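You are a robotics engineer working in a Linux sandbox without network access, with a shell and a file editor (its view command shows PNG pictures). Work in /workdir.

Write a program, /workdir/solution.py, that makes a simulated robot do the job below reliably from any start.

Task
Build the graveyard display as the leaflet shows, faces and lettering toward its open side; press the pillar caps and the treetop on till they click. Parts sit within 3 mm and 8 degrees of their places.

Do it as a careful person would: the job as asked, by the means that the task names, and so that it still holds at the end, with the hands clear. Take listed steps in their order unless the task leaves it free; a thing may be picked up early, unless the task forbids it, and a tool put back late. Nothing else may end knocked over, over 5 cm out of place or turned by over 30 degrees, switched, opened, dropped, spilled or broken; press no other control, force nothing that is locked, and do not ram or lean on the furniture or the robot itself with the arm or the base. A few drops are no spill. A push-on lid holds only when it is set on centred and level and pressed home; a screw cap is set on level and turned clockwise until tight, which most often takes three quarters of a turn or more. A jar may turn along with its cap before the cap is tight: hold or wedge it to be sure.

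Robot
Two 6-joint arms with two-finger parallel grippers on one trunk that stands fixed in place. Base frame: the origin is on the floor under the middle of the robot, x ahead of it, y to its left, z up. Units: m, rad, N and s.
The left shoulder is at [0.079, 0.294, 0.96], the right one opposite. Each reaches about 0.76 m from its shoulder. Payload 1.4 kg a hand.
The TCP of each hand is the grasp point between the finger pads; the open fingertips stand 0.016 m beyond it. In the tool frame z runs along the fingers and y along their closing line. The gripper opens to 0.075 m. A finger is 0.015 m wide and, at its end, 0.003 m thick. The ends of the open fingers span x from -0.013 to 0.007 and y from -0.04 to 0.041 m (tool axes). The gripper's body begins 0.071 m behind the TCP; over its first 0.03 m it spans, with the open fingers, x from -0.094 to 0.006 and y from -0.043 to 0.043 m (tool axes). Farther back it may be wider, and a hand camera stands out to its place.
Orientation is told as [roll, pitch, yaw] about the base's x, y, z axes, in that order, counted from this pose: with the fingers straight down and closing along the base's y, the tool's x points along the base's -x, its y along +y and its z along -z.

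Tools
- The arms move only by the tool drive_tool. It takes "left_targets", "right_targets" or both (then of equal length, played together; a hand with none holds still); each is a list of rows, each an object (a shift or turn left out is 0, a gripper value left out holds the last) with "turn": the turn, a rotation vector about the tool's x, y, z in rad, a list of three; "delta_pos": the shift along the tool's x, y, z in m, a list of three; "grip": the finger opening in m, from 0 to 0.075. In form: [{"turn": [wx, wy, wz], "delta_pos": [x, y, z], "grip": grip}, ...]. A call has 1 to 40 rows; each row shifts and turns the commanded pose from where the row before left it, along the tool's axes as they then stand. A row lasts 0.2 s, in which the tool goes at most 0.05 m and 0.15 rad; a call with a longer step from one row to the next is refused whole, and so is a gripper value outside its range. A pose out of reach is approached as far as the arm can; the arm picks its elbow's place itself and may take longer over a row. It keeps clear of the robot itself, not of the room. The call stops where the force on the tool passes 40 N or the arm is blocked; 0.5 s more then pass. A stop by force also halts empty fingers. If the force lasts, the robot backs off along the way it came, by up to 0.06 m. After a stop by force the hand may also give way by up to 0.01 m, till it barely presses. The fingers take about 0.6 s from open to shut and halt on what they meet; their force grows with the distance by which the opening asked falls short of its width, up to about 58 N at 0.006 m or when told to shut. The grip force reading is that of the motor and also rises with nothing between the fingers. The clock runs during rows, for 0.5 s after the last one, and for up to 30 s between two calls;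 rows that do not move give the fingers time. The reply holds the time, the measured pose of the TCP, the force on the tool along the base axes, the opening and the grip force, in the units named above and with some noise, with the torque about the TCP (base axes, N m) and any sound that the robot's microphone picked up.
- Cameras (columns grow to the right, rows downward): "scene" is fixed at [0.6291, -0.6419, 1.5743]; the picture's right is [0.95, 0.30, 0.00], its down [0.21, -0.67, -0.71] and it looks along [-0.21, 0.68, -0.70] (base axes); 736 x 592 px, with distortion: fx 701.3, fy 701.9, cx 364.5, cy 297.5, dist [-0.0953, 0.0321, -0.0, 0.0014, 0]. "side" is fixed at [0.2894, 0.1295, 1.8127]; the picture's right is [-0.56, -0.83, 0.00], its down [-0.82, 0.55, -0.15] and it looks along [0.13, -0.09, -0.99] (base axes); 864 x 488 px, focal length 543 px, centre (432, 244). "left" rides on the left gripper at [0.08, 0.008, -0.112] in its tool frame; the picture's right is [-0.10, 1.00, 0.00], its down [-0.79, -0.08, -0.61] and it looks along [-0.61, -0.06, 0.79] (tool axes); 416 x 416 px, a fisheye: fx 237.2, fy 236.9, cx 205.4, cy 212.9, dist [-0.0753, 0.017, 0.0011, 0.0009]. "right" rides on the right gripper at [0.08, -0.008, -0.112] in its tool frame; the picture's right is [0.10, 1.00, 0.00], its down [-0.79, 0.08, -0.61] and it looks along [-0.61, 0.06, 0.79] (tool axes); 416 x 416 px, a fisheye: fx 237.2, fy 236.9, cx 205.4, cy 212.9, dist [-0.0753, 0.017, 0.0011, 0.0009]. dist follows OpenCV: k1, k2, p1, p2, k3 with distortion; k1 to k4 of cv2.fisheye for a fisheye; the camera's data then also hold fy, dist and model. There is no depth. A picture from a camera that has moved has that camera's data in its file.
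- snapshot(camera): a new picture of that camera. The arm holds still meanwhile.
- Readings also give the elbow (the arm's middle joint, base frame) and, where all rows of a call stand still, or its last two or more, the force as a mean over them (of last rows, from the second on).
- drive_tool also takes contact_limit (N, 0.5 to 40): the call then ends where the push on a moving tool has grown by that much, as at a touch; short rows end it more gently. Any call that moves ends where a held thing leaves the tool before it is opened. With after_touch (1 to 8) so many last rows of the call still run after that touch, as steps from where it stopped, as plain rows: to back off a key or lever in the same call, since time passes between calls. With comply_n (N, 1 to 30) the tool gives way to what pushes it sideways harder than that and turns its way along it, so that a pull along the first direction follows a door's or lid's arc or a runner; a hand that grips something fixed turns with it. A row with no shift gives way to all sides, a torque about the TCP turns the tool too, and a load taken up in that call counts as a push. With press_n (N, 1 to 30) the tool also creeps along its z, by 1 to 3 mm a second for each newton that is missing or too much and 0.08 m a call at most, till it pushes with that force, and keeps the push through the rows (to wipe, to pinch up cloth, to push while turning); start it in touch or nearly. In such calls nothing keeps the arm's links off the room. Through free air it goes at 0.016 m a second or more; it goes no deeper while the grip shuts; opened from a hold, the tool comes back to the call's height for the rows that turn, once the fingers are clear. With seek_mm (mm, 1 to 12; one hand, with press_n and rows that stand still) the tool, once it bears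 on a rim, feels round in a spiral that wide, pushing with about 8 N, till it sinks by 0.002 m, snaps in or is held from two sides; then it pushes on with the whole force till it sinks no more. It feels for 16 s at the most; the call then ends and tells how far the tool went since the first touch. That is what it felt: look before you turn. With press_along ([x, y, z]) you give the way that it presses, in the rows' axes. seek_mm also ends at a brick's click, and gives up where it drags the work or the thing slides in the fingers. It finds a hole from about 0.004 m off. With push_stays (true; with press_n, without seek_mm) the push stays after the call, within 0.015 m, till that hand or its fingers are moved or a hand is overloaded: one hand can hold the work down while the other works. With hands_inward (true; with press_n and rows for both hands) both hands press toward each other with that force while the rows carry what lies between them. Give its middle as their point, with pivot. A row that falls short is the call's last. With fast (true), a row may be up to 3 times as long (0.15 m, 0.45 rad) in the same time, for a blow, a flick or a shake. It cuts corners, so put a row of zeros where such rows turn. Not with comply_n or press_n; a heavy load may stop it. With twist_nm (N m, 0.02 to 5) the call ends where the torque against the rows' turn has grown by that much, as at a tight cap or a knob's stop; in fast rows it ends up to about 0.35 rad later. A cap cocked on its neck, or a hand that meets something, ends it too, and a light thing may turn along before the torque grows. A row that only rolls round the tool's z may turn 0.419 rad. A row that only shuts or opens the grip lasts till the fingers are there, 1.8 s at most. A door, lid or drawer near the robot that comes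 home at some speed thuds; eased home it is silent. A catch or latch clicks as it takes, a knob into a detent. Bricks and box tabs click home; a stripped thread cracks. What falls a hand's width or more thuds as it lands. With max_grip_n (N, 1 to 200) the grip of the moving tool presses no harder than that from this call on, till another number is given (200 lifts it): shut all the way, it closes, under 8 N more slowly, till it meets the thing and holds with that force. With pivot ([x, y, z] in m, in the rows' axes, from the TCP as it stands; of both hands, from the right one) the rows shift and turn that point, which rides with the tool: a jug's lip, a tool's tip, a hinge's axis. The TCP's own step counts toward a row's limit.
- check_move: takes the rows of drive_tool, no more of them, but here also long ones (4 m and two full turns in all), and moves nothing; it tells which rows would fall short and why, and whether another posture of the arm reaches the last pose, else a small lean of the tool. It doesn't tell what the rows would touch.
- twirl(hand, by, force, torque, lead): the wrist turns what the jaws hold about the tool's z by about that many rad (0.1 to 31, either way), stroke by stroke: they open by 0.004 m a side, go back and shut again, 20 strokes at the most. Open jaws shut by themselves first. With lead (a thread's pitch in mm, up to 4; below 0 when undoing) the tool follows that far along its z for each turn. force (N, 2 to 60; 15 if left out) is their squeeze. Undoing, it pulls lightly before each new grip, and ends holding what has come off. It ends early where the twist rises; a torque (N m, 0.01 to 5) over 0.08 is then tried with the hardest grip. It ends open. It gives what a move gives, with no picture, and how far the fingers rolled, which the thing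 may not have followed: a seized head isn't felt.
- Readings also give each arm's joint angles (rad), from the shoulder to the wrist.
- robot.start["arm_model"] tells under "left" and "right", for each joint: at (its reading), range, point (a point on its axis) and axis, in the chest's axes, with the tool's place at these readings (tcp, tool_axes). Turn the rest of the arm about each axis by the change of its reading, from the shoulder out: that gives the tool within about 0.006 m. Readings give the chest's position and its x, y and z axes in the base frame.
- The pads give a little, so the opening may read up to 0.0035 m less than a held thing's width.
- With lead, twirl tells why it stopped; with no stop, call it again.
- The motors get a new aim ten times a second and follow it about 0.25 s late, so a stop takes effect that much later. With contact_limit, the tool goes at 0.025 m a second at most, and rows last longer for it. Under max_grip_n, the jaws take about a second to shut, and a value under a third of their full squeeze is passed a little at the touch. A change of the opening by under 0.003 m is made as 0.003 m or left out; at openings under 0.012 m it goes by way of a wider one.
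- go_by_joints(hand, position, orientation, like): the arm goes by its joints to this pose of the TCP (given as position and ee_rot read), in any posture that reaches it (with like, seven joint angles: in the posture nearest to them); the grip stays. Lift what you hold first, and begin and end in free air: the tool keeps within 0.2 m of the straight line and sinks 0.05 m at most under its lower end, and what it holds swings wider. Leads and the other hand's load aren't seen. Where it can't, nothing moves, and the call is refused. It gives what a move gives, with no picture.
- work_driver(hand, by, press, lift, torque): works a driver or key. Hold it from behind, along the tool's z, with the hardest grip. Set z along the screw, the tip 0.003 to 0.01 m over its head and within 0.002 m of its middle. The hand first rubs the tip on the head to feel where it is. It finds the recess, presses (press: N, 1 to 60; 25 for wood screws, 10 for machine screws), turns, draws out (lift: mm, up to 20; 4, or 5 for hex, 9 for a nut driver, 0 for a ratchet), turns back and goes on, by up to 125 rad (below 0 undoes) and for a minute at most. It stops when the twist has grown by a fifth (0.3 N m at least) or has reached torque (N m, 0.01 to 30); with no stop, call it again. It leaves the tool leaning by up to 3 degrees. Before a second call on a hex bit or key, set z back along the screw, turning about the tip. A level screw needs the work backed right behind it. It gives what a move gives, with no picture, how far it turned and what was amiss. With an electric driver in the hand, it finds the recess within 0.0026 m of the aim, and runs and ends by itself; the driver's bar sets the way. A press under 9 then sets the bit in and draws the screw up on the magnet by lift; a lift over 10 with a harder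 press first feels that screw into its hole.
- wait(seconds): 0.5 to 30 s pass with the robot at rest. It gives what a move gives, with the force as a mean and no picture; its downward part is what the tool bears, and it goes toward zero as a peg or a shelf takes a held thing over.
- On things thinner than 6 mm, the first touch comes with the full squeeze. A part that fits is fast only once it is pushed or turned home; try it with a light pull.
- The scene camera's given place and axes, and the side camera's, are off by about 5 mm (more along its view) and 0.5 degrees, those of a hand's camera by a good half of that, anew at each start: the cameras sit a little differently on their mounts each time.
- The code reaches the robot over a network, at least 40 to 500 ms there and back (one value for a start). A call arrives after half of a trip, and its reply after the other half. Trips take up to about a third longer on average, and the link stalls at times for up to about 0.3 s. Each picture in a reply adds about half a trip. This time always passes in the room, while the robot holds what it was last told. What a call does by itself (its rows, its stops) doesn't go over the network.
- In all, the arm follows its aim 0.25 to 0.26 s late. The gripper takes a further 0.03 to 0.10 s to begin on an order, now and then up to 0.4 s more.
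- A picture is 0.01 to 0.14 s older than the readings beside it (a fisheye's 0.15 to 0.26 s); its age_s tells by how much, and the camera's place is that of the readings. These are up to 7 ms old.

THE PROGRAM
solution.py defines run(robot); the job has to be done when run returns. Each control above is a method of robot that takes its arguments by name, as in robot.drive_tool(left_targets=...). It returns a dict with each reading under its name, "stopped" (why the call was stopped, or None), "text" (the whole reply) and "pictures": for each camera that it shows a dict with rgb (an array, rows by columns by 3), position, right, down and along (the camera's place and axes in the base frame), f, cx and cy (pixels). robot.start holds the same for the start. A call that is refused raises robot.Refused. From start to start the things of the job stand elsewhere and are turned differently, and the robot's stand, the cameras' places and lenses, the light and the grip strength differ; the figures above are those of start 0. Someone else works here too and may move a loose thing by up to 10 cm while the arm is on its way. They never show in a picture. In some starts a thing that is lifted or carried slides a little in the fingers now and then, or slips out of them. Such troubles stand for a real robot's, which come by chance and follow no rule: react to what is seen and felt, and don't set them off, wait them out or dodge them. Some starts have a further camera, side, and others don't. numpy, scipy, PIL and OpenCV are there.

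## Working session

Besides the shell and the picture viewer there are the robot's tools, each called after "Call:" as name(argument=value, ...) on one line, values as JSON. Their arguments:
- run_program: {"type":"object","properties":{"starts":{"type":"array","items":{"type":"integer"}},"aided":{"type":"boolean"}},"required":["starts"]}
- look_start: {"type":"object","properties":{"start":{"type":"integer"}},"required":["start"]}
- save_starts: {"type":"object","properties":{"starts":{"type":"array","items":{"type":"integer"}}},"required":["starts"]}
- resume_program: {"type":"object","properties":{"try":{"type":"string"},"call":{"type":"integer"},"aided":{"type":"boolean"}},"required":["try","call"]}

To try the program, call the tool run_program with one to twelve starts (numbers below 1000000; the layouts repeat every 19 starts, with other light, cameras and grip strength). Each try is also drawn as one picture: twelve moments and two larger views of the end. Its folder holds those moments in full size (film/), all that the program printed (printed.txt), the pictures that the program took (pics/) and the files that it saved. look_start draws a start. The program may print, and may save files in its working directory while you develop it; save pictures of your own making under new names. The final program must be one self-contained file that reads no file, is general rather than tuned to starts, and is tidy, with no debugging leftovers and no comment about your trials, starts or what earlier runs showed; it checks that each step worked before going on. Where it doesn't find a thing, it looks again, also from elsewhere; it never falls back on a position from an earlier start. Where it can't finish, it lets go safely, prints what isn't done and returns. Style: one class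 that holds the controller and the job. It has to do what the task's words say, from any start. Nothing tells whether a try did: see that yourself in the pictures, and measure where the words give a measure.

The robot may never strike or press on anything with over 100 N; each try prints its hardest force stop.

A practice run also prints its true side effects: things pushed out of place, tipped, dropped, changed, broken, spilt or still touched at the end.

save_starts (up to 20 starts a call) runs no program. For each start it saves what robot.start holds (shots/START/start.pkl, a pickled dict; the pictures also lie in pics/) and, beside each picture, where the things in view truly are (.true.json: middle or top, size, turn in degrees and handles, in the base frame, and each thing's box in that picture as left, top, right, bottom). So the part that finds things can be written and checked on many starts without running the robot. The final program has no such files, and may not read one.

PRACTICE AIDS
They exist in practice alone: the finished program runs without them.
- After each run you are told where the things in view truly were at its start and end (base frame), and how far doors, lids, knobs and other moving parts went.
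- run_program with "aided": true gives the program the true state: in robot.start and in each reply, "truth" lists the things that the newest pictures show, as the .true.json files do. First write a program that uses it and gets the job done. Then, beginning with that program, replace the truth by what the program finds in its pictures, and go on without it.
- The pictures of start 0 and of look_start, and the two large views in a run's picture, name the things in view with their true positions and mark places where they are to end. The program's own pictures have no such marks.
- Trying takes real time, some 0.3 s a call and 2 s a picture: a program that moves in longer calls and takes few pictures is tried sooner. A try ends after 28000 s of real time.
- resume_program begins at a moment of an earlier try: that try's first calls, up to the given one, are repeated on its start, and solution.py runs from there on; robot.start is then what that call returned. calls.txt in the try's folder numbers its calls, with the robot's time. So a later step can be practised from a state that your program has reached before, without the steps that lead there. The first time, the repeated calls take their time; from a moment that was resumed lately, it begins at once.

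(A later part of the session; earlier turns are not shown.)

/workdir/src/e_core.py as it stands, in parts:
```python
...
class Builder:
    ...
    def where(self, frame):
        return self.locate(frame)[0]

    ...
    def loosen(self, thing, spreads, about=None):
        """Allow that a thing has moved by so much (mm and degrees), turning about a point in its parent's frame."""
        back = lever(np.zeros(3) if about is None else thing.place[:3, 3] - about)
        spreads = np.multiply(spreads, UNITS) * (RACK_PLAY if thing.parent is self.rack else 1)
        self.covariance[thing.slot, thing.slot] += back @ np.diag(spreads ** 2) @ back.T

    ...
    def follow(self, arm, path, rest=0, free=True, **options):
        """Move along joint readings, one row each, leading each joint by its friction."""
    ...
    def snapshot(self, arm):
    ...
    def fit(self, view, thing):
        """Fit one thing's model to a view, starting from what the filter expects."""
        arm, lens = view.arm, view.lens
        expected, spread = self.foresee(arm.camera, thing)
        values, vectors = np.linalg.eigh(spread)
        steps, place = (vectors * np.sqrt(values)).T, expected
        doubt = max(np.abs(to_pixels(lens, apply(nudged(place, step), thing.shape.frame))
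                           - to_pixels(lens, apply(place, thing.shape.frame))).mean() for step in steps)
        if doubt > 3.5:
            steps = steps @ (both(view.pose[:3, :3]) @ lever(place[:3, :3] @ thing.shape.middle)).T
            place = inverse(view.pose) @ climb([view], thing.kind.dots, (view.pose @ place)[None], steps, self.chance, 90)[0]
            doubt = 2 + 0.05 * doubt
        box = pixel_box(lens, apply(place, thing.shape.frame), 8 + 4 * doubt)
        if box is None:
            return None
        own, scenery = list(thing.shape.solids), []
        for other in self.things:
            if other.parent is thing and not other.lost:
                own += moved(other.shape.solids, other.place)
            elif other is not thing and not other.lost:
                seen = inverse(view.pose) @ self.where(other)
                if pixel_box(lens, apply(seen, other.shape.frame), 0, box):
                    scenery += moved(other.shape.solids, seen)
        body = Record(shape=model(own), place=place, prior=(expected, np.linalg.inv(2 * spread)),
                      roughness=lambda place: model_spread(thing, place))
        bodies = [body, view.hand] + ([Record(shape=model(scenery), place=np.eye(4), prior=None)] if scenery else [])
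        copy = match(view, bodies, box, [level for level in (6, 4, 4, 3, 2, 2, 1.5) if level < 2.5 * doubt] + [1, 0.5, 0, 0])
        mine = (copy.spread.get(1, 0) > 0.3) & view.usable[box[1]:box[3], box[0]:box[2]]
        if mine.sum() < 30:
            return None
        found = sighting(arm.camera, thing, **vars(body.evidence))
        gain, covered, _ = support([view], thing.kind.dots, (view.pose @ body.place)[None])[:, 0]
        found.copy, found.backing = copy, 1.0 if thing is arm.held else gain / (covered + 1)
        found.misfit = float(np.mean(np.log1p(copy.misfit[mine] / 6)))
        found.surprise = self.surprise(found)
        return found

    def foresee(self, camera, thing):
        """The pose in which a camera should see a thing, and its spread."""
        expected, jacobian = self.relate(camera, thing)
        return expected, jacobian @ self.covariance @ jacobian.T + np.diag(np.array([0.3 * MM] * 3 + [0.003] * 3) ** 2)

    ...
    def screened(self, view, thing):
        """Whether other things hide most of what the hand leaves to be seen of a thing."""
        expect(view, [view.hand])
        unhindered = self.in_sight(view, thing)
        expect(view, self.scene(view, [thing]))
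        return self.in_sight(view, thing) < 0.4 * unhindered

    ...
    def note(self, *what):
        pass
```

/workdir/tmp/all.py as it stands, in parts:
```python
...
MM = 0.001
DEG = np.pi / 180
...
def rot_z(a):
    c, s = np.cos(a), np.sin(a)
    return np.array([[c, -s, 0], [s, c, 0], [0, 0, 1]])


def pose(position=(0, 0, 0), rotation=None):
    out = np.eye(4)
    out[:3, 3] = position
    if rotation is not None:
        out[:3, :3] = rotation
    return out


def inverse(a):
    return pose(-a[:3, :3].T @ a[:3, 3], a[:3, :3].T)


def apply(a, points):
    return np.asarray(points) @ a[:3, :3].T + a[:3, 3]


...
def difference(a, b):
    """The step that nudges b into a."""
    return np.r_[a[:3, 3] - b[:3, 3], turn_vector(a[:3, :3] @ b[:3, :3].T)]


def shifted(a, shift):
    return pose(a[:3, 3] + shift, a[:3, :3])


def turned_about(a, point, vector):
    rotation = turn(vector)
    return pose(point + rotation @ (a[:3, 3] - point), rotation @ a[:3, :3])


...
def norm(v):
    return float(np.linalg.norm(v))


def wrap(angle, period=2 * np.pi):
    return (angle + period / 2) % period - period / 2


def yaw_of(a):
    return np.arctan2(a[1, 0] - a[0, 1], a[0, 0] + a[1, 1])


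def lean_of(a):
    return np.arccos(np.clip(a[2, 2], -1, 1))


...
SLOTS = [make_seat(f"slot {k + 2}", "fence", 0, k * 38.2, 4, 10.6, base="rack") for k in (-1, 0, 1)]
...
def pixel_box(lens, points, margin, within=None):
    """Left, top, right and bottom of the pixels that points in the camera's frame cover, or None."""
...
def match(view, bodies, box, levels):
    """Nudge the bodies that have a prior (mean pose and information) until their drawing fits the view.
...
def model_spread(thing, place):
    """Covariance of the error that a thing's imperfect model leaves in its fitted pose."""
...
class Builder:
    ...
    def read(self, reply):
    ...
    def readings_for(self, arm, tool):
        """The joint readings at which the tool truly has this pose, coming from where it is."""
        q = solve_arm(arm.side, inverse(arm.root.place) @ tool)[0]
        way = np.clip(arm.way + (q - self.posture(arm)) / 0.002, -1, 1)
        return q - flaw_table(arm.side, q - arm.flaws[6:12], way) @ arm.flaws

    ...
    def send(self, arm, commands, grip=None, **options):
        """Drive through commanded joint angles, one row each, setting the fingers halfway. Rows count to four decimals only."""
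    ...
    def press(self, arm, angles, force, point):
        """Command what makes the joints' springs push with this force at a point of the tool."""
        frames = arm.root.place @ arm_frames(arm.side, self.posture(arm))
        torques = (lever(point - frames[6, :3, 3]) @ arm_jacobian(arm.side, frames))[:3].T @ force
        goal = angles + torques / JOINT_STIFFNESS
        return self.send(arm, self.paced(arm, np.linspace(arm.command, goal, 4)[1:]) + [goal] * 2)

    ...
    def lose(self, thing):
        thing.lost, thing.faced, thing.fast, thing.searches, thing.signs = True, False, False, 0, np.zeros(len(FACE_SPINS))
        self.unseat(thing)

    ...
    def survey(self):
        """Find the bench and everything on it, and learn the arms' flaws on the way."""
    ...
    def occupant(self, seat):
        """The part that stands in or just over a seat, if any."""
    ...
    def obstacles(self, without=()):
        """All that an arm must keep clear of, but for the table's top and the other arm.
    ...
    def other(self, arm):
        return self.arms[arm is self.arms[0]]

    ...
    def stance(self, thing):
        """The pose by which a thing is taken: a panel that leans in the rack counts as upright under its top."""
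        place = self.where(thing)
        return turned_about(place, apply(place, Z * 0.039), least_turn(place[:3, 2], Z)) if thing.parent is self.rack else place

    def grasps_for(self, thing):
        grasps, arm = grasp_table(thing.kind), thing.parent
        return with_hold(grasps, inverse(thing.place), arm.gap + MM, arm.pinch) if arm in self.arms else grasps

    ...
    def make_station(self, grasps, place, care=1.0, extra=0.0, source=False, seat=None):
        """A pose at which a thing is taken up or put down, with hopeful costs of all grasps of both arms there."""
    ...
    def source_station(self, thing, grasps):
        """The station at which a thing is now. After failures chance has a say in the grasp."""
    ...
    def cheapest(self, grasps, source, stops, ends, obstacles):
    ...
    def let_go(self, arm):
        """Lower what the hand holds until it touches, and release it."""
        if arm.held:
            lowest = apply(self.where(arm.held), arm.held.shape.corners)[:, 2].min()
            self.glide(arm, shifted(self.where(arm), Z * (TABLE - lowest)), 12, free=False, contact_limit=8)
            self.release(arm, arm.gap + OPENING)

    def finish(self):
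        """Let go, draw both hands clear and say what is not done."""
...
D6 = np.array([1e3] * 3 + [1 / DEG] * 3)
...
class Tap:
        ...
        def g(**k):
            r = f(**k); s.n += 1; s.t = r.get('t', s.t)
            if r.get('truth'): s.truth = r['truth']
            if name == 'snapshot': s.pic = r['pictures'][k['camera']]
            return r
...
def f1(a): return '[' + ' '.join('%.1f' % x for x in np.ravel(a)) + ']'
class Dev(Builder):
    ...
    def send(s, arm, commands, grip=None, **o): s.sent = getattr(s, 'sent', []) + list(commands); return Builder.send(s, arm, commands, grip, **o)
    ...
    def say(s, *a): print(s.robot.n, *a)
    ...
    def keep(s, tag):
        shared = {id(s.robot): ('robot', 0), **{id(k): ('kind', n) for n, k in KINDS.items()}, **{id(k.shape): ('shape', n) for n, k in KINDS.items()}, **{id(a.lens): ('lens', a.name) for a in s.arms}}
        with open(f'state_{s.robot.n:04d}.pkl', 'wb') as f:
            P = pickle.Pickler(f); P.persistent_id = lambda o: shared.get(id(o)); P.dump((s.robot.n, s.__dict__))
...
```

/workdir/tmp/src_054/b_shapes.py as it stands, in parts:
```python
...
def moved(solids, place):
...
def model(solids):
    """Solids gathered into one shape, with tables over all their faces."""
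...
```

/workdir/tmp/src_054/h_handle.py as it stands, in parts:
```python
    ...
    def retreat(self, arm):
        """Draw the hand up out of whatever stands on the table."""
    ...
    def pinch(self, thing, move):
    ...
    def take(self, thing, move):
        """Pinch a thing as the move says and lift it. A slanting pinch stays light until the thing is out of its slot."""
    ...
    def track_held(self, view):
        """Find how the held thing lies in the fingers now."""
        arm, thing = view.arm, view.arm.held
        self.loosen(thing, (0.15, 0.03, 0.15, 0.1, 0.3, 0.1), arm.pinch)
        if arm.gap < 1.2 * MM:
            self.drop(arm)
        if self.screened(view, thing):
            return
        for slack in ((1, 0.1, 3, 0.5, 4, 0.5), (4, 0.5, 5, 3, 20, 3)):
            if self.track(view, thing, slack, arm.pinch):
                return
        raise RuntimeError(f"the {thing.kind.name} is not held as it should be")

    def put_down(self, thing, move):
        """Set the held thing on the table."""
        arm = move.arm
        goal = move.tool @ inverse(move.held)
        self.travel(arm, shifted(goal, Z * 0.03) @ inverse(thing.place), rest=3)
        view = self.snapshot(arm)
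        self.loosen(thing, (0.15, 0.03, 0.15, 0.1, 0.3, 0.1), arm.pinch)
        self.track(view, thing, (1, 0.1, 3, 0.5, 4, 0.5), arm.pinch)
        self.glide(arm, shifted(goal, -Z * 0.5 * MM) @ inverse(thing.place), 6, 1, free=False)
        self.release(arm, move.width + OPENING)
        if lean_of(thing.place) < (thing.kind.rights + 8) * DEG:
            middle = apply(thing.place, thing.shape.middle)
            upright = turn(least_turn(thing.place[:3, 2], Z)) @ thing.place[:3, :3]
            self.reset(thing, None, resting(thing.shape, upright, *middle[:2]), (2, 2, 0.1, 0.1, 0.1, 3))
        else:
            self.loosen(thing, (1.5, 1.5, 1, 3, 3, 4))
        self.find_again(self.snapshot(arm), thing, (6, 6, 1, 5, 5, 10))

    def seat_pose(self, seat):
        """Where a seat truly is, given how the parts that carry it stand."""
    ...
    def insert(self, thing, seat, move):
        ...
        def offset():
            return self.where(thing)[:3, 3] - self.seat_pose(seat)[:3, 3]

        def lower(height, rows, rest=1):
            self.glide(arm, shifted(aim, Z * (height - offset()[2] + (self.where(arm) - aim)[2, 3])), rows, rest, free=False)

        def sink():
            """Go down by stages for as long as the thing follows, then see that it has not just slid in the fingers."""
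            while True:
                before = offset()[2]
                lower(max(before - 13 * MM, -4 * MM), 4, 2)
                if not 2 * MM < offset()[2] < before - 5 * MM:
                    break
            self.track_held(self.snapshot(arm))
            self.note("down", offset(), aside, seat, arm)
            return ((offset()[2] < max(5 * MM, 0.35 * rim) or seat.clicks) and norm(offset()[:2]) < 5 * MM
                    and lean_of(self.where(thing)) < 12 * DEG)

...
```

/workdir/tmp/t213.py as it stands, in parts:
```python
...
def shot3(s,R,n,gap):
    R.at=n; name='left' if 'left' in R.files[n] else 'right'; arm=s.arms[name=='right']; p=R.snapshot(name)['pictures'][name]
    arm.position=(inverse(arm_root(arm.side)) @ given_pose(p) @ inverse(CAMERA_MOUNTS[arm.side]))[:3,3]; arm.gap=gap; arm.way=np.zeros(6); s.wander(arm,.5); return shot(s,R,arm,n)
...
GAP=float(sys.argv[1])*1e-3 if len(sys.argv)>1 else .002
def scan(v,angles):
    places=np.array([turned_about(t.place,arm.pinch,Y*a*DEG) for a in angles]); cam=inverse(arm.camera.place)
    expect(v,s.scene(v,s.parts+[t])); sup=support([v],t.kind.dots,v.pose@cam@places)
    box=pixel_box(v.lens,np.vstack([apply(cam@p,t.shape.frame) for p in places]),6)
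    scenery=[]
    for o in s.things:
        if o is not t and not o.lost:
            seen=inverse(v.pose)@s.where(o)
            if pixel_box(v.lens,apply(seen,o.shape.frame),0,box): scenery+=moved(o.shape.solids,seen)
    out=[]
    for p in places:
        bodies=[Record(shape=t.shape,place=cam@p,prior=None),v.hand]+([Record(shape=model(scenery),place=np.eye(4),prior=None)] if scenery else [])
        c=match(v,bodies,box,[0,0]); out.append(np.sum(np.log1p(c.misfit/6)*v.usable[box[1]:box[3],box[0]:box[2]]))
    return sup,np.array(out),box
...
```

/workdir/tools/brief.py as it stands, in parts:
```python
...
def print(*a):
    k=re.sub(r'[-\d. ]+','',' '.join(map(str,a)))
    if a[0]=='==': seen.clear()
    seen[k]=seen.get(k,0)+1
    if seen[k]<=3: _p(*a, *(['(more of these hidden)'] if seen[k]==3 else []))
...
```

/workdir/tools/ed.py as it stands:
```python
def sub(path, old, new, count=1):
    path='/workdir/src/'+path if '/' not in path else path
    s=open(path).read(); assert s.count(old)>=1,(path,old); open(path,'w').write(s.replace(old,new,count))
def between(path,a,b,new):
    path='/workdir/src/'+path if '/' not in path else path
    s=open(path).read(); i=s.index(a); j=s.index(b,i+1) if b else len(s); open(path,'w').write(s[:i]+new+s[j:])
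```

```bash
cd /workdir
PYTHONPATH=tools python - <<'E'
from ed import *
sub('src/e_core.py','''        if doubt > 3.5:
            steps =''','''        if doubt > 3.5 and not (thing is arm.held and thing.kind.name == "fence"):
            steps =''')
between('src/e_core.py','''        own, scenery = list(thing.shape.solids), []''','''        mine = (copy.spread''','''        riders = [other for other in self.things if other.parent is thing and not other.lost]
        body = Record(shape=model(thing.shape.solids + [part for other in riders for part in moved(other.shape.solids, other.place)]),
                      place=place, prior=(expected, np.linalg.inv(2 * spread)), roughness=lambda place: model_spread(thing, place))
        copy = match(view, [body] + self.backdrop(view, box, [thing] + riders), box,
                     [level for level in (6, 4, 4, 3, 2, 2, 1.5) if level < 2.5 * doubt] + [1, 0.5, 0, 0])
''')
sub('src/e_core.py','''    def foresee(self''','''    def backdrop(self, view, box, without):
        """The hand, and as one body all other known things that reach into a box of the view."""
        solids = []
        for thing in self.things:
            if thing not in without and not thing.lost:
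                seen = inverse(view.pose) @ self.where(thing)
                if pixel_box(view.lens, apply(seen, thing.shape.frame), 0, box):
                    solids += moved(thing.shape.solids, seen)
        return [view.hand] + ([Record(shape=model(solids), place=np.eye(4), prior=None)] if solids else [])

    def foresee(self''')
sub('src/h_handle.py','''        if self.screened(view, thing):
            return
        for slack''','''        if self.screened(view, thing):
            return
        if thing.kind.name == "fence":
            self.find_swing(view)
        for slack''')
sub('src/h_handle.py','''    def put_down(self''','''    def find_swing(self, view):
        """Find by how much a held panel has turned in the pinch. Seen edge-on, it shows too little for a fit to follow."""
        arm, thing, angles = view.arm, view.arm.held, np.arange(-45, 46, 3)
        places = np.array([turned_about(thing.place, arm.pinch, Y * angle * DEG) for angle in angles])
        seen = inverse(arm.camera.place) @ places
        box = pixel_box(view.lens, np.vstack([apply(place, thing.shape.frame) for place in seen]), 6)
        backdrop, usable = self.backdrop(view, box, [thing]), view.usable[box[1]:box[3], box[0]:box[2]]
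        misfits = np.array([np.log1p(match(view, [Record(shape=thing.shape, place=place, prior=None)] + backdrop, box, [0, 0])
                                     .misfit[usable] / 6).sum() for place in seen])
        best = np.argmin(misfits + 30 * (angles != 0))
        self.note("swing", angles[np.argmin(misfits)], misfits[angles == 0][0] - misfits.min())
        if angles[best]:
            thing.place = places[best]
            self.loosen(thing, (1.5, 0.1, 1.5, 0.3, 2, 0.3), arm.pinch)

    def put_down(self''')
between('src/h_handle.py','''            """Go down by stages''','''            self.note("down"''','''            """Go down by stages for as long as the thing follows and does not just slide or turn in the fingers."""
            while True:
                before = offset()[2]
                lower(max(before - 13 * MM, -4 * MM), 4, 2)
                if not 2 * MM < offset()[2] < before - 9 * MM:
                    self.track_held(self.snapshot(arm))
                    if not 2 * MM < offset()[2] < before - 5 * MM or lean_of(self.where(thing)) > 5 * DEG:
                        break
''')
E
grep -n "def between" -A8 tools/ed.py; grep -n "def fit" -A32 src/e_core.py; grep -n "def sink" -A14 src/h_handle.py; grep -n "^def model" -A22 src/b_shapes.py
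```

```text
4:def between(path,a,b,new):
5-    path='/workdir/src/'+path if '/' not in path else path
6-    s=open(path).read(); i=s.index(a); j=s.index(b,i+1) if b else len(s); open(path,'w').write(s[:i]+new+s[j:])
310:    def fit(self, view, thing):
311-        """Fit one thing's model to a view, starting from what the filter expects."""
312-        arm, lens = view.arm, view.lens
313-        expected, spread = self.foresee(arm.camera, thing)
314-        values, vectors = np.linalg.eigh(spread)
315-        steps, place = (vectors * np.sqrt(values)).T, expected
316-        doubt = max(np.abs(to_pixels(lens, apply(nudged(place, step), thing.shape.frame))
317-                           - to_pixels(lens, apply(place, thing.shape.frame))).mean() for step in steps)
318-        if doubt > 3.5 and not (thing is arm.held and thing.kind.name == "fence"):
319-            steps = steps @ (both(view.pose[:3, :3]) @ lever(place[:3, :3] @ thing.shape.middle)).T
320-            place = inverse(view.pose) @ climb([view], thing.kind.dots, (view.pose @ place)[None], steps, self.chance, 90)[0]
321-            doubt = 2 + 0.05 * doubt
322-        box = pixel_box(lens, apply(place, thing.shape.frame), 8 + 4 * doubt)
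323-        if box is None:
324-            return None
325-        riders = [other for other in self.things if other.parent is thing and not other.lost]
326-        body = Record(shape=model(thing.shape.solids + [part for other in riders for part in moved(other.shape.solids, other.place)]),
327-                      place=place, prior=(expected, np.linalg.inv(2 * spread)), roughness=lambda place: model_spread(thing, place))
328-        copy = match(view, [body] + self.backdrop(view, box, [thing] + riders), box,
329-                     [level for level in (6, 4, 4, 3, 2, 2, 1.5) if level < 2.5 * doubt] + [1, 0.5, 0, 0])
330-        mine = (copy.spread.get(1, 0) > 0.3) & view.usable[box[1]:box[3], box[0]:box[2]]
331-        if mine.sum() < 30:
332-            return None
333-        found = sighting(arm.camera, thing, **vars(body.evidence))
334-        gain, covered, _ = support([view], thing.kind.dots, (view.pose @ body.place)[None])[:, 0]
335-        found.copy, found.backing = copy, 1.0 if thing is arm.held else gain / (covered + 1)
336-        found.misfit = float(np.mean(np.log1p(copy.misfit[mine] / 6)))
337-        found.surprise = self.surprise(found)
338-        return found
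339-
340-    def backdrop(self, view, box, without):
341-        """The hand, and as one body all other known things that reach into a box of the view."""
342-        solids = []
265:        def sink():
266-            """Go down by stages for as long as the thing follows and does not just slide or turn in the fingers."""
267-            while True:
268-                before = offset()[2]
269-                lower(max(before - 13 * MM, -4 * MM), 4, 2)
270-                if not 2 * MM < offset()[2] < before - 9 * MM:
271-                    self.track_held(self.snapshot(arm))
272-                    if not 2 * MM < offset()[2] < before - 5 * MM or lean_of(self.where(thing)) > 5 * DEG:
273-                        break
274-            self.note("down", offset(), aside, seat, arm)
275-            return ((offset()[2] < max(5 * MM, 0.35 * rim) or seat.clicks) and norm(offset()[:2]) < 5 * MM
276-                    and lean_of(self.where(thing)) < 12 * DEG)
277-
278-        rim = seat.depth
279-        self.travel(arm, tool(rim + HOVER), rest=3)
66:def model(solids):
67-    """Solids gathered into one shape, with tables over all their faces."""
68-    solids, normals, paints = moved(solids, np.eye(4)), [], []
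69-    for part in solids:
70-        for piece, sign in [(part, 1)] + [(hole, -1) for hole in part.holes]:
71-            piece.first = len(paints)
72-            normals.append(sign * piece.normals)
73-            paints += [piece.paint] * len(piece.normals)
74-    corners = np.concatenate([part.corners for part in solids])
75-    low, high = corners.min(0), corners.max(0)
76-    steps = np.linspace(0, 1, 5 if norm(high - low) > 0.1 else 2)
77-    frame = low + (high - low) * np.stack(np.meshgrid(steps, steps, steps), -1).reshape(-1, 3)
78-    return Record(solids=solids, normals=np.concatenate(normals), paints=np.array(paints), low=low, high=high,
79-                  frame=frame, corners=corners, radius=norm(high - low) / 2, middle=(low + high) / 2)
80-
81-
82-def thinned(points, spacing):
83-    return points[np.unique(np.round(points / spacing), axis=0, return_index=True)[1]]
84-
85-
86-def skin(shape, spacing):
87-    """Points all over the outside of a shape."""
88-    points = [shape.corners]
```

```bash
cd /workdir && python - <<'E'
s=open('tmp/t213.py').read()
s=s[:s.index('def scan')]+'''
for n in (379,381,384,393,401,409,417,425,430,437):
    v=shot3(s,R,n,GAP); s.track_held(v); p=t.place; c=apply(s.where(t),t.shape.middle)
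    print('   -> in-plane %.1f'%(np.arctan2(-p[0,2],-p[2,2])/DEG), 'pinch in fence', f1(apply(inverse(p),arm.pinch)*1e3), 'lean %.1f'%(lean_of(s.where(t))/DEG), f1(c*1e3))
'''
open('tmp/t214.py','w').write(s)
E
python tmp/t214.py
```

```text
/workdir/runs/054_start207/state_0366.pkl
379   swing 0 0.0
379   fence q0.51 s1.2 b1.00  held [6.3 0.0 48.9]
   -> in-plane 7.1 pinch in fence [-0.5 0.1 39.8] lean 8.0 [588.1 311.6 812.9]
381   swing 3 29.24878
381   fence q0.42 s1.9 b1.00  held [3.9 -0.5 50.1]
   -> in-plane 8.1 pinch in fence [-0.7 0.0 39.8] lean 2.2 [437.8 195.1 849.1]
384   swing 0 0.0
384   fence q0.42 s1.1 b1.00  held [4.4 -0.4 50.0]
   -> in-plane 8.5 pinch in fence [-0.9 -0.1 39.9] lean 0.1 [436.5 193.7 833.1]
393   swing 18 238.28271
393   fence q0.35 s3.4 b1.00  held [16.6 -0.4 46.6]
   -> in-plane 30.5 pinch in fence [6.1 -0.0 34.9] lean 19.7 [431.8 191.3 802.0]
401   swing 12 267.84912
401   fence q0.29 s2.0 b1.00  held [27.5 0.2 32.1]
   -> in-plane 40.5 pinch in fence [4.8 -0.1 37.0] lean 28.9 [426.7 193.7 804.7]
409   swing 3 35.645508
409   fence q0.34 s1.2 b1.00  held [28.4 0.3 34.0]
   -> in-plane 41.7 pinch in fence [5.0 -0.0 38.0] lean 29.4 [425.4 193.4 803.9]
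417   swing 3 36.41455
417   fence q0.33 s1.0 b1.00  held [29.8 0.3 34.0]
   -> in-plane 43.0 pinch in fence [4.5 -0.0 38.8] lean 29.1 [426.8 192.6 802.7]
425   swing 0 0.0
425   fence q0.32 s0.9 b1.00  held [29.3 0.4 35.8]
   -> in-plane 43.2 pinch in fence [4.4 -0.0 38.7] lean 28.6 [427.9 194.0 802.3]
430   swing 0 0.0
430   fence q0.33 s1.5 b1.00  held [29.3 0.4 35.7]
   -> in-plane 42.7 pinch in fence [4.2 -0.1 38.7] lean 27.6 [427.8 194.7 837.3]
437   swing 3 58.22632
437   fence q0.36 s1.7 b1.00  held [30.1 0.4 34.5]
   -> in-plane 45.6 pinch in fence [6.1 -0.1 38.5] lean 28.7 [424.0 191.9 803.7]
```

```bash
cd /workdir && PYTHONPATH=tools python - <<'E'
from ed import *
sub('src/h_handle.py','''            thing.place = places[best]
            self.loosen(thing, (1.5, 0.1, 1.5, 0.3, 2, 0.3), arm.pinch)''','''            thing.place, slide = places[best], 0.5 + 0.12 * abs(angles[best])
            self.loosen(thing, (slide, 0.1, slide, 0.3, 2, 0.3), arm.pinch)''')
E
cat > tmp/e32.py <<'E'
STRATS = [('P1', 3.05, True, 0.5), ('P6', 3.05, False, 0.5), ('P7', 3.05, False, 1.0), ('P4', 2.0, False, 1.0)]
class T(Dev):
    pics = False
    def set_grip(s, arm, gap, **o):
        if o.get('max_grip_n') == 12: o['max_grip_n'] = 200; gap = s.P[1] * MM
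        return Dev.set_grip(s, arm, gap, **o)
    def note(s, what, *a):
        if what not in ('lag', 'landed'): Dev.note(s, what, *a)
    def draw_out(self, arm, start, slant, width):
        out = slant * [1, 1, 0] / norm(slant[:2]); aim, force, level = start, 2.5, 0
        _, ask, ease, side = self.P
        for _ in range(24):
            risen = (self.where(arm) - start)[2, 3]
            if risen > 13 * MM or force > 16: break
            if ease and risen > level + 4.5 * MM and arm.gap > width:
                aim, force, level = shifted(start, -0.035 * slant * (1 - 0.14 / max(norm(slant), 0.14))), 2, risen
            lat = side * norm(slant) * force * (force > 2)
            self.press(arm, self.readings_for(arm, shifted(aim, Z * risen)), force * Z + lat * out, apply(self.where(arm), arm.pinch))
            d = (self.where(arm) - start)[:3, 3] * 1e3
            self.say(f'    pull {force:.1f} lat {lat:.1f} gap {arm.gap*1e3:.1f} sq {arm.squeeze} out {d@out:.1f} up {d[2]:.1f}')
            self.last = (force, d @ out, d[2], d[2] - risen * 1e3, _ + 1); self.top = max(self.top, force)
            force += 0.7
        self.send(arm, [arm.command] * 5, grip=0, max_grip_n=200); self.say(f'    shut gap {arm.gap*1e3:.1f} sq {arm.squeeze}')

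def run(robot):
    pickle.dump({c: robot.start['pictures'][c] for c in ('left', 'right')}, open('lenses.pkl', 'wb')); s = T(robot)
    s.survey(); s.keep('')
    rng = np.random.default_rng(int(abs(robot.start['left_ft_force'][0]) * 1000 + abs(robot.start['right_ft_force'][1]) * 77))
    todo = [(P, lean) for P in STRATS for lean in (23, 26)]
    for k in rng.permutation(len(todo)):
        s.P, lean = todo[k]; s.top = 0; s.last = None
        try:
            slots = [sl for sl in SLOTS[:3] if s.occupant(sl) and s.seat_pose(sl)[0, 3] < 0.56]
            if not slots: break
            slot = max(slots, key=lambda sl: s.seat_pose(sl)[0, 3]); t = s.busy = s.occupant(slot); g = s.grasps_for(t); arm = s.arms[0]
            src, end = s.source_station(t, g), s.make_station(g, s.seat_pose(slot), seat=slot)
            tools = s.stance(t) @ g.tools; lam = np.arcsin(np.abs(tools[..., 2, 1]) / np.hypot(tools[..., 2, 1], 1e-9 + np.hypot(tools[..., 0, 1], tools[..., 1, 1]))) / DEG
            bad = (np.abs(lam - lean) > 1) | (tools[..., 0, 2] < 0.1); src.costs[:, bad] = np.inf; src.costs[1] = np.inf; src.checked |= np.isinf(src.costs); src.best = src.costs.min(2)
            m = s.cheapest(g, src, [], [end], s.obstacles([t]))
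            if not m: s.say('no move', lean); continue
            m.thing = t; s.say('TRIAL', s.P, lean, 'tilt', round(180 - lean_of(m.tool) / DEG))
            s.take(t, m); slip = difference(inverse(t.place), m.held) * D6
            s.say('RESULT', s.P[0], lean, 'top %.1f' % s.top, 'last', f1(s.last), 'slip', f1(slip))
            m.held = inverse(t.place)
            m.tool = pose(s.seat_pose(slot)[:3, 3], rot_z(yaw_of(s.seat_pose(slot)) + np.pi * (abs(wrap(yaw_of(s.where(t)) - yaw_of(s.seat_pose(slot)), 2 * np.pi)) > 1.5))) @ m.held
            s.place(t, slot, m)
        except RuntimeError as e:
            s.say('RESULT', s.P[0], lean, 'top %.1f' % s.top, 'last', f1(s.last) if s.last else '', 'FAIL', e)
            if s.arms[0].held: s.let_go(s.arms[0]); s.lose(t)
            s.retreat(s.arms[0])
    s.finish(); print('\n' * 3000)
E
tools/mk.sh tmp/e32.py
```

```text
(no output)
```

Call:
run_program(starts=[1,3,12,13,20,21])

```text
start 1: the program ran to its end; ended at 772 s after 412 calls; force stops 0; side effects: none; picture: runs/057_start1/film.png
truly, at the start (base frame, m): display plinth middle [0.456, 0.021, 0.753], turned -91.0 degrees; stone pillar middle [0.563, 0.245, 0.772], turned 86.0 degrees; stone pillar middle [0.279, 0.262, 0.772], turned -115.0 degrees; stone pillar middle [0.284, 0.193, 0.772], turned 37.0 degrees; stone pillar middle [0.339, 0.22, 0.772], turned 169.0 degrees; fence panel middle [0.535, 0.205, 0.766], turned -90.0 degrees; fence panel middle [0.497, 0.205, 0.766], turned -90.0 degrees; fence panel middle [0.459, 0.205, 0.766], turned -90.0 degrees; headstone middle [0.567, -0.131, 0.767], turned 146.0 degrees; stone cross middle [0.5, -0.191, 0.773], turned -90.0 degrees; tree trunk middle [0.5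, -0.245, 0.78], turned -90.0 degrees; moss mound middle [0.275, -0.075, 0.753], turned -167.0 degrees; orange model pumpkin middle [0.354, -0.195, 0.755], turned -104.0 degrees; yellow model pumpkin middle [0.636, -0.271, 0.752], turned 127.0 degrees; model ghost middle [0.391, -0.1, 0.76], turned 51.0 degrees; tiny doll middle [0.3, -0.212, 0.762], turned 9.0 degrees
truly, at the end (base frame, m): display plinth middle [0.456, 0.021, 0.753], turned -91.0 degrees; stone pillar middle [0.567, 0.245, 0.772], turned 91.0 degrees; stone pillar middle [0.279, 0.262, 0.772], turned -115.0 degrees; stone pillar middle [0.284, 0.193, 0.772], turned 37.0 degrees; stone pillar middle [0.339, 0.22, 0.772], turned 169.0 degrees; fence panel middle [0.538, 0.204, 0.766], turned -90.0 degrees; fence panel middle [0.494, 0.204, 0.766], turned -90.0 degrees; fence panel middle [0.459, 0.205, 0.766], turned -90.0 degrees; headstone middle [0.567, -0.131, 0.767], turned 146.0 degrees; stone cross middle [0.5, -0.191, 0.773], turned -90.0 degrees; tree trunk middle [0.5, -0.245, 0.78], turned -90.0 degrees; moss mound middle [0.275, -0.075, 0.753], turned -167.0 degrees; orange model pumpkin middle [0.354, -0.195, 0.755], turned -104.0 degrees; yellow model pumpkin middle [0.636, -0.271, 0.752], turned 127.0 degrees; model ghost middle [0.391, -0.1, 0.76], turned 51.0 degrees; tiny doll middle [0.3, -0.212, 0.762], turned 9.0 degrees

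start 3: the program ran to its end; ended at 728 s after 388 calls; force stops 1, the hardest at 40 N; side effects: none; picture: runs/057_start3/film.png
truly, at the start (base frame, m): display plinth middle [0.494, 0.046, 0.753], turned -89.0 degrees; stone pillar middle [0.405, 0.186, 0.772], turned -5.0 degrees; stone pillar middle [0.285, 0.21, 0.772], turned -171.0 degrees; stone pillar middle [0.321, 0.288, 0.772], turned -166.0 degrees; stone pillar middle [0.267, 0.292, 0.772], turned 152.0 degrees; fence panel middle [0.535, 0.255, 0.766], turned -90.0 degrees; fence panel middle [0.497, 0.255, 0.766], turned -90.0 degrees; fence panel middle [0.459, 0.255, 0.766], turned -90.0 degrees; headstone middle [0.425, -0.131, 0.767], turned 92.0 degrees; stone cross middle [0.5, -0.141, 0.773], turned -90.0 degrees; tree trunk middle [0.5, -0.195, 0.78], turned -90.0 degrees; moss mound middle [0.274, -0.113, 0.753], turned -52.0 degrees; orange model pumpkin middle [0.325, -0.113, 0.755], turned -89.0 degrees; yellow model pumpkin middle [0.403, -0.198, 0.752], turned -156.0 degrees; model ghost middle [0.368, -0.076, 0.76], turned -90.0 degrees; tiny doll middle [0.572, -0.122, 0.762], turned -49.0 degrees
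truly, at the end (base frame, m): display plinth middle [0.495, 0.036, 0.753], turned -89.0 degrees; stone pillar middle [0.405, 0.186, 0.772], turned -5.0 degrees; stone pillar middle [0.285, 0.21, 0.772], turned -171.0 degrees; stone pillar middle [0.321, 0.288, 0.772], turned -166.0 degrees; stone pillar middle [0.267, 0.292, 0.772], turned 152.0 degrees; fence panel middle [0.575, 0.251, 0.742], turned -89.0 degrees; fence panel middle [0.5, 0.259, 0.771], turned -91.0 degrees; fence panel middle [0.497, 0.255, 0.776], turned -90.0 degrees; headstone middle [0.425, -0.131, 0.767], turned 92.0 degrees; stone cross middle [0.5, -0.141, 0.773], turned -90.0 degrees; tree trunk middle [0.5, -0.195, 0.78], turned -90.0 degrees; moss mound middle [0.274, -0.113, 0.753], turned -52.0 degrees; orange model pumpkin middle [0.325, -0.113, 0.755], turned -89.0 degrees; yellow model pumpkin middle [0.403, -0.198, 0.752], turned -156.0 degrees; model ghost middle [0.368, -0.076, 0.76], turned -90.0 degrees; tiny doll middle [0.572, -0.122, 0.762], turned -49.0 degrees

start 12: the program ran to its end; ended at 611 s after 307 calls; force stops 0; side effects: none; picture: runs/057_start12/film.png
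truly, at the start (base frame, m): display plinth middle [0.452, 0.124, 0.753], turned -89.0 degrees; stone pillar middle [0.404, 0.416, 0.772], turned 75.0 degrees; stone pillar middle [0.309, 0.263, 0.772], turned -4.0 degrees; stone pillar middle [0.606, 0.354, 0.772], turned -170.0 degrees; stone pillar middle [0.35, 0.243, 0.772], turned 163.0 degrees; fence panel middle [0.535, 0.305, 0.766], turned -90.0 degrees; fence panel middle [0.497, 0.305, 0.766], turned -90.0 degrees; fence panel middle [0.459, 0.305, 0.766], turned -90.0 degrees; headstone middle [0.521, -0.247, 0.767], turned 119.0 degrees; stone cross middle [0.5, -0.091, 0.773], turned -90.0 degrees; tree trunk middle [0.5, -0.145, 0.78], turned -90.0 degrees; moss mound middle [0.573, 0.123, 0.753], turned -12.0 degrees; orange model pumpkin middle [0.377, -0.045, 0.755], turned 12.0 degrees; yellow model pumpkin middle [0.571, 0.043, 0.752], turned -152.0 degrees; model ghost middle [0.304, -0.001, 0.76], turned -12.0 degrees; tiny doll middle [0.314, 0.182, 0.762], turned -76.0 degrees
truly, at the end (base frame, m): display plinth middle [0.452, 0.124, 0.753], turned -89.0 degrees; stone pillar middle [0.404, 0.416, 0.772], turned 75.0 degrees; stone pillar middle [0.309, 0.263, 0.772], turned -4.0 degrees; stone pillar middle [0.643, 0.355, 0.749], turned 166.0 degrees; stone pillar middle [0.35, 0.243, 0.772], turned 163.0 degrees; fence panel middle [0.583, 0.311, 0.742], turned -85.0 degrees; fence panel middle [0.494, 0.306, 0.766], turned -90.0 degrees; fence panel middle [0.459, 0.305, 0.766], turned -90.0 degrees; headstone middle [0.521, -0.247, 0.767], turned 119.0 degrees; stone cross middle [0.5, -0.091, 0.773], turned -90.0 degrees; tree trunk middle [0.5, -0.145, 0.78], turned -90.0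 degrees; moss mound middle [0.573, 0.123, 0.753], turned -12.0 degrees; orange model pumpkin middle [0.377, -0.045, 0.755], turned 12.0 degrees; yellow model pumpkin middle [0.571, 0.043, 0.752], turned -152.0 degrees; model ghost middle [0.304, -0.001, 0.76], turned -12.0 degrees; tiny doll middle [0.314, 0.182, 0.762], turned -76.0 degrees

start 13: the program ran to its end; ended at 610 s after 319 calls; force stops 0; side effects: none; picture: runs/057_start13/film.png
truly, at the start (base frame, m): display plinth middle [0.376, 0.064, 0.753], turned -86.0 degrees; stone pillar middle [0.293, 0.188, 0.772], turned -106.0 degrees; stone pillar middle [0.313, 0.292, 0.772], turned 161.0 degrees; stone pillar middle [0.544, 0.345, 0.772], turned -51.0 degrees; stone pillar middle [0.59, 0.304, 0.772], turned 29.0 degrees; fence panel middle [0.485, 0.255, 0.766], turned -90.0 degrees; fence panel middle [0.447, 0.255, 0.766], turned -90.0 degrees; fence panel middle [0.409, 0.255, 0.766], turned -90.0 degrees; headstone middle [0.375, -0.125, 0.767], turned 29.0 degrees; stone cross middle [0.45, -0.141, 0.773], turned -90.0 degrees; tree trunk middle [0.45, -0.195, 0.78], turned -90.0 degrees; moss mound middle [0.235, 0.027, 0.753], turned -140.0 degrees; orange model pumpkin middle [0.294, -0.089, 0.755], turned -107.0 degrees; yellow model pumpkin middle [0.509, -0.147, 0.752], turned 106.0 degrees; model ghost middle [0.363, -0.236, 0.76], turned -176.0 degrees; tiny doll middle [0.354, -0.168, 0.762], turned -3.0 degrees
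truly, at the end (base frame, m): display plinth middle [0.376, 0.064, 0.753], turned -86.0 degrees; stone pillar middle [0.293, 0.188, 0.772], turned -106.0 degrees; stone pillar middle [0.313, 0.292, 0.772], turned 161.0 degrees; stone pillar middle [0.544, 0.345, 0.772], turned -51.0 degrees; stone pillar middle [0.59, 0.304, 0.772], turned 29.0 degrees; fence panel middle [0.488, 0.256, 0.766], turned -90.0 degrees; fence panel middle [0.445, 0.263, 0.756], turned -92.0 degrees; fence panel middle [0.428, 0.253, 0.76], turned -93.0 degrees; headstone middle [0.375, -0.125, 0.767], turned 29.0 degrees; stone cross middle [0.45, -0.141, 0.773], turned -90.0 degrees; tree trunk middle [0.45, -0.195, 0.78], turned -90.0 degrees; moss mound middle [0.235, 0.027, 0.753], turned -140.0 degrees; orange model pumpkin middle [0.294, -0.089, 0.755], turned -107.0 degrees; yellow model pumpkin middle [0.509, -0.147, 0.752], turned 106.0 degrees; model ghost middle [0.363, -0.236, 0.76], turned -176.0 degrees; tiny doll middle [0.354, -0.168, 0.762], turned -3.0 degrees

start 20: the program ran to its end; ended at 666 s after 357 calls; force stops 0; side effects: yard fence on the floor; picture: runs/057_start20/film.png
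truly, at the start (base frame, m): display plinth middle [0.456, 0.021, 0.753], turned -91.0 degrees; stone pillar middle [0.563, 0.245, 0.772], turned 86.0 degrees; stone pillar middle [0.279, 0.262, 0.772], turned -115.0 degrees; stone pillar middle [0.284, 0.193, 0.772], turned 37.0 degrees; stone pillar middle [0.339, 0.22, 0.772], turned 169.0 degrees; fence panel middle [0.535, 0.205, 0.766], turned -90.0 degrees; fence panel middle [0.497, 0.205, 0.766], turned -90.0 degrees; fence panel middle [0.459, 0.205, 0.766], turned -90.0 degrees; headstone middle [0.567, -0.131, 0.767], turned 146.0 degrees; stone cross middle [0.5, -0.191, 0.773], turned -90.0 degrees; tree trunk middle [0.5, -0.245, 0.78], turned -90.0 degrees; moss mound middle [0.275, -0.075, 0.753], turned -167.0 degrees; orange model pumpkin middle [0.354, -0.195, 0.755], turned -104.0 degrees; yellow model pumpkin middle [0.636, -0.271, 0.752], turned 127.0 degrees; model ghost middle [0.391, -0.1, 0.76], turned 51.0 degrees; tiny doll middle [0.3, -0.212, 0.762], turned 9.0 degrees
truly, at the end (base frame, m): display plinth middle [0.456, 0.021, 0.753], turned -91.0 degrees; stone pillar middle [0.604, 0.246, 0.749], turned 90.0 degrees; stone pillar middle [0.279, 0.262, 0.772], turned -115.0 degrees; stone pillar middle [0.284, 0.193, 0.772], turned 37.0 degrees; stone pillar middle [0.339, 0.22, 0.772], turned 169.0 degrees; fence panel middle [0.682, 0.408, 0.002], turned 114.0 degrees; fence panel middle [0.496, 0.204, 0.766], turned -90.0 degrees; fence panel middle [0.459, 0.205, 0.766], turned -90.0 degrees; headstone middle [0.567, -0.131, 0.767], turned 146.0 degrees; stone cross middle [0.5, -0.191, 0.773], turned -90.0 degrees; tree trunk middle [0.5, -0.245, 0.78], turned -90.0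 degrees; moss mound middle [0.275, -0.075, 0.753], turned -167.0 degrees; orange model pumpkin middle [0.354, -0.195, 0.755], turned -104.0 degrees; yellow model pumpkin middle [0.636, -0.271, 0.752], turned 127.0 degrees; model ghost middle [0.391, -0.1, 0.76], turned 51.0 degrees; tiny doll middle [0.3, -0.212, 0.762], turned 9.0 degrees

start 21: the program ran to its end; ended at 469 s after 228 calls; force stops 0; side effects: none; picture: runs/057_start21/film.png
truly, at the start (base frame, m): display plinth middle [0.498, 0.115, 0.753], turned -92.0 degrees; stone pillar middle [0.278, 0.394, 0.772], turned 77.0 degrees; stone pillar middle [0.293, 0.256, 0.772], turned 135.0 degrees; stone pillar middle [0.368, 0.201, 0.772], turned -70.0 degrees; stone pillar middle [0.356, 0.293, 0.772], turned 171.0 degrees; fence panel middle [0.535, 0.305, 0.766], turned -90.0 degrees; fence panel middle [0.497, 0.305, 0.766], turned -90.0 degrees; fence panel middle [0.459, 0.305, 0.766], turned -90.0 degrees; headstone middle [0.546, -0.015, 0.745], turned -30.0 degrees; stone cross middle [0.5, -0.091, 0.773], turned -90.0 degrees; tree trunk middle [0.5, -0.145, 0.78], turned -90.0 degrees; moss mound middle [0.307, 0.011, 0.753], turned -82.0 degrees; orange model pumpkin middle [0.304, 0.173, 0.755], turned -43.0 degrees; yellow model pumpkin middle [0.308, 0.062, 0.752], turned -43.0 degrees; model ghost middle [0.361, 0.032, 0.76], turned 139.0 degrees; tiny doll middle [0.287, -0.097, 0.762], turned 135.0 degrees
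truly, at the end (base frame, m): display plinth middle [0.498, 0.115, 0.753], turned -92.0 degrees; stone pillar middle [0.278, 0.394, 0.772], turned 77.0 degrees; stone pillar middle [0.293, 0.256, 0.772], turned 135.0 degrees; stone pillar middle [0.368, 0.201, 0.772], turned -70.0 degrees; stone pillar middle [0.356, 0.293, 0.772], turned 171.0 degrees; fence panel middle [0.566, 0.309, 0.75], turned -90.0 degrees; fence panel middle [0.497, 0.304, 0.766], turned -90.0 degrees; fence panel middle [0.456, 0.306, 0.766], turned -90.0 degrees; headstone middle [0.546, -0.015, 0.745], turned -30.0 degrees; stone cross middle [0.5, -0.091, 0.773], turned -90.0 degrees; tree trunk middle [0.5, -0.145, 0.78], turned -90.0 degrees; moss mound middle [0.307, 0.011, 0.753], turned -82.0 degrees; orange model pumpkin middle [0.304, 0.173, 0.755], turned -43.0 degrees; yellow model pumpkin middle [0.308, 0.062, 0.752], turned -43.0 degrees; model ghost middle [0.361, 0.032, 0.76], turned 139.0 degrees; tiny doll middle [0.287, -0.097, 0.762], turned 135.0 degrees
```

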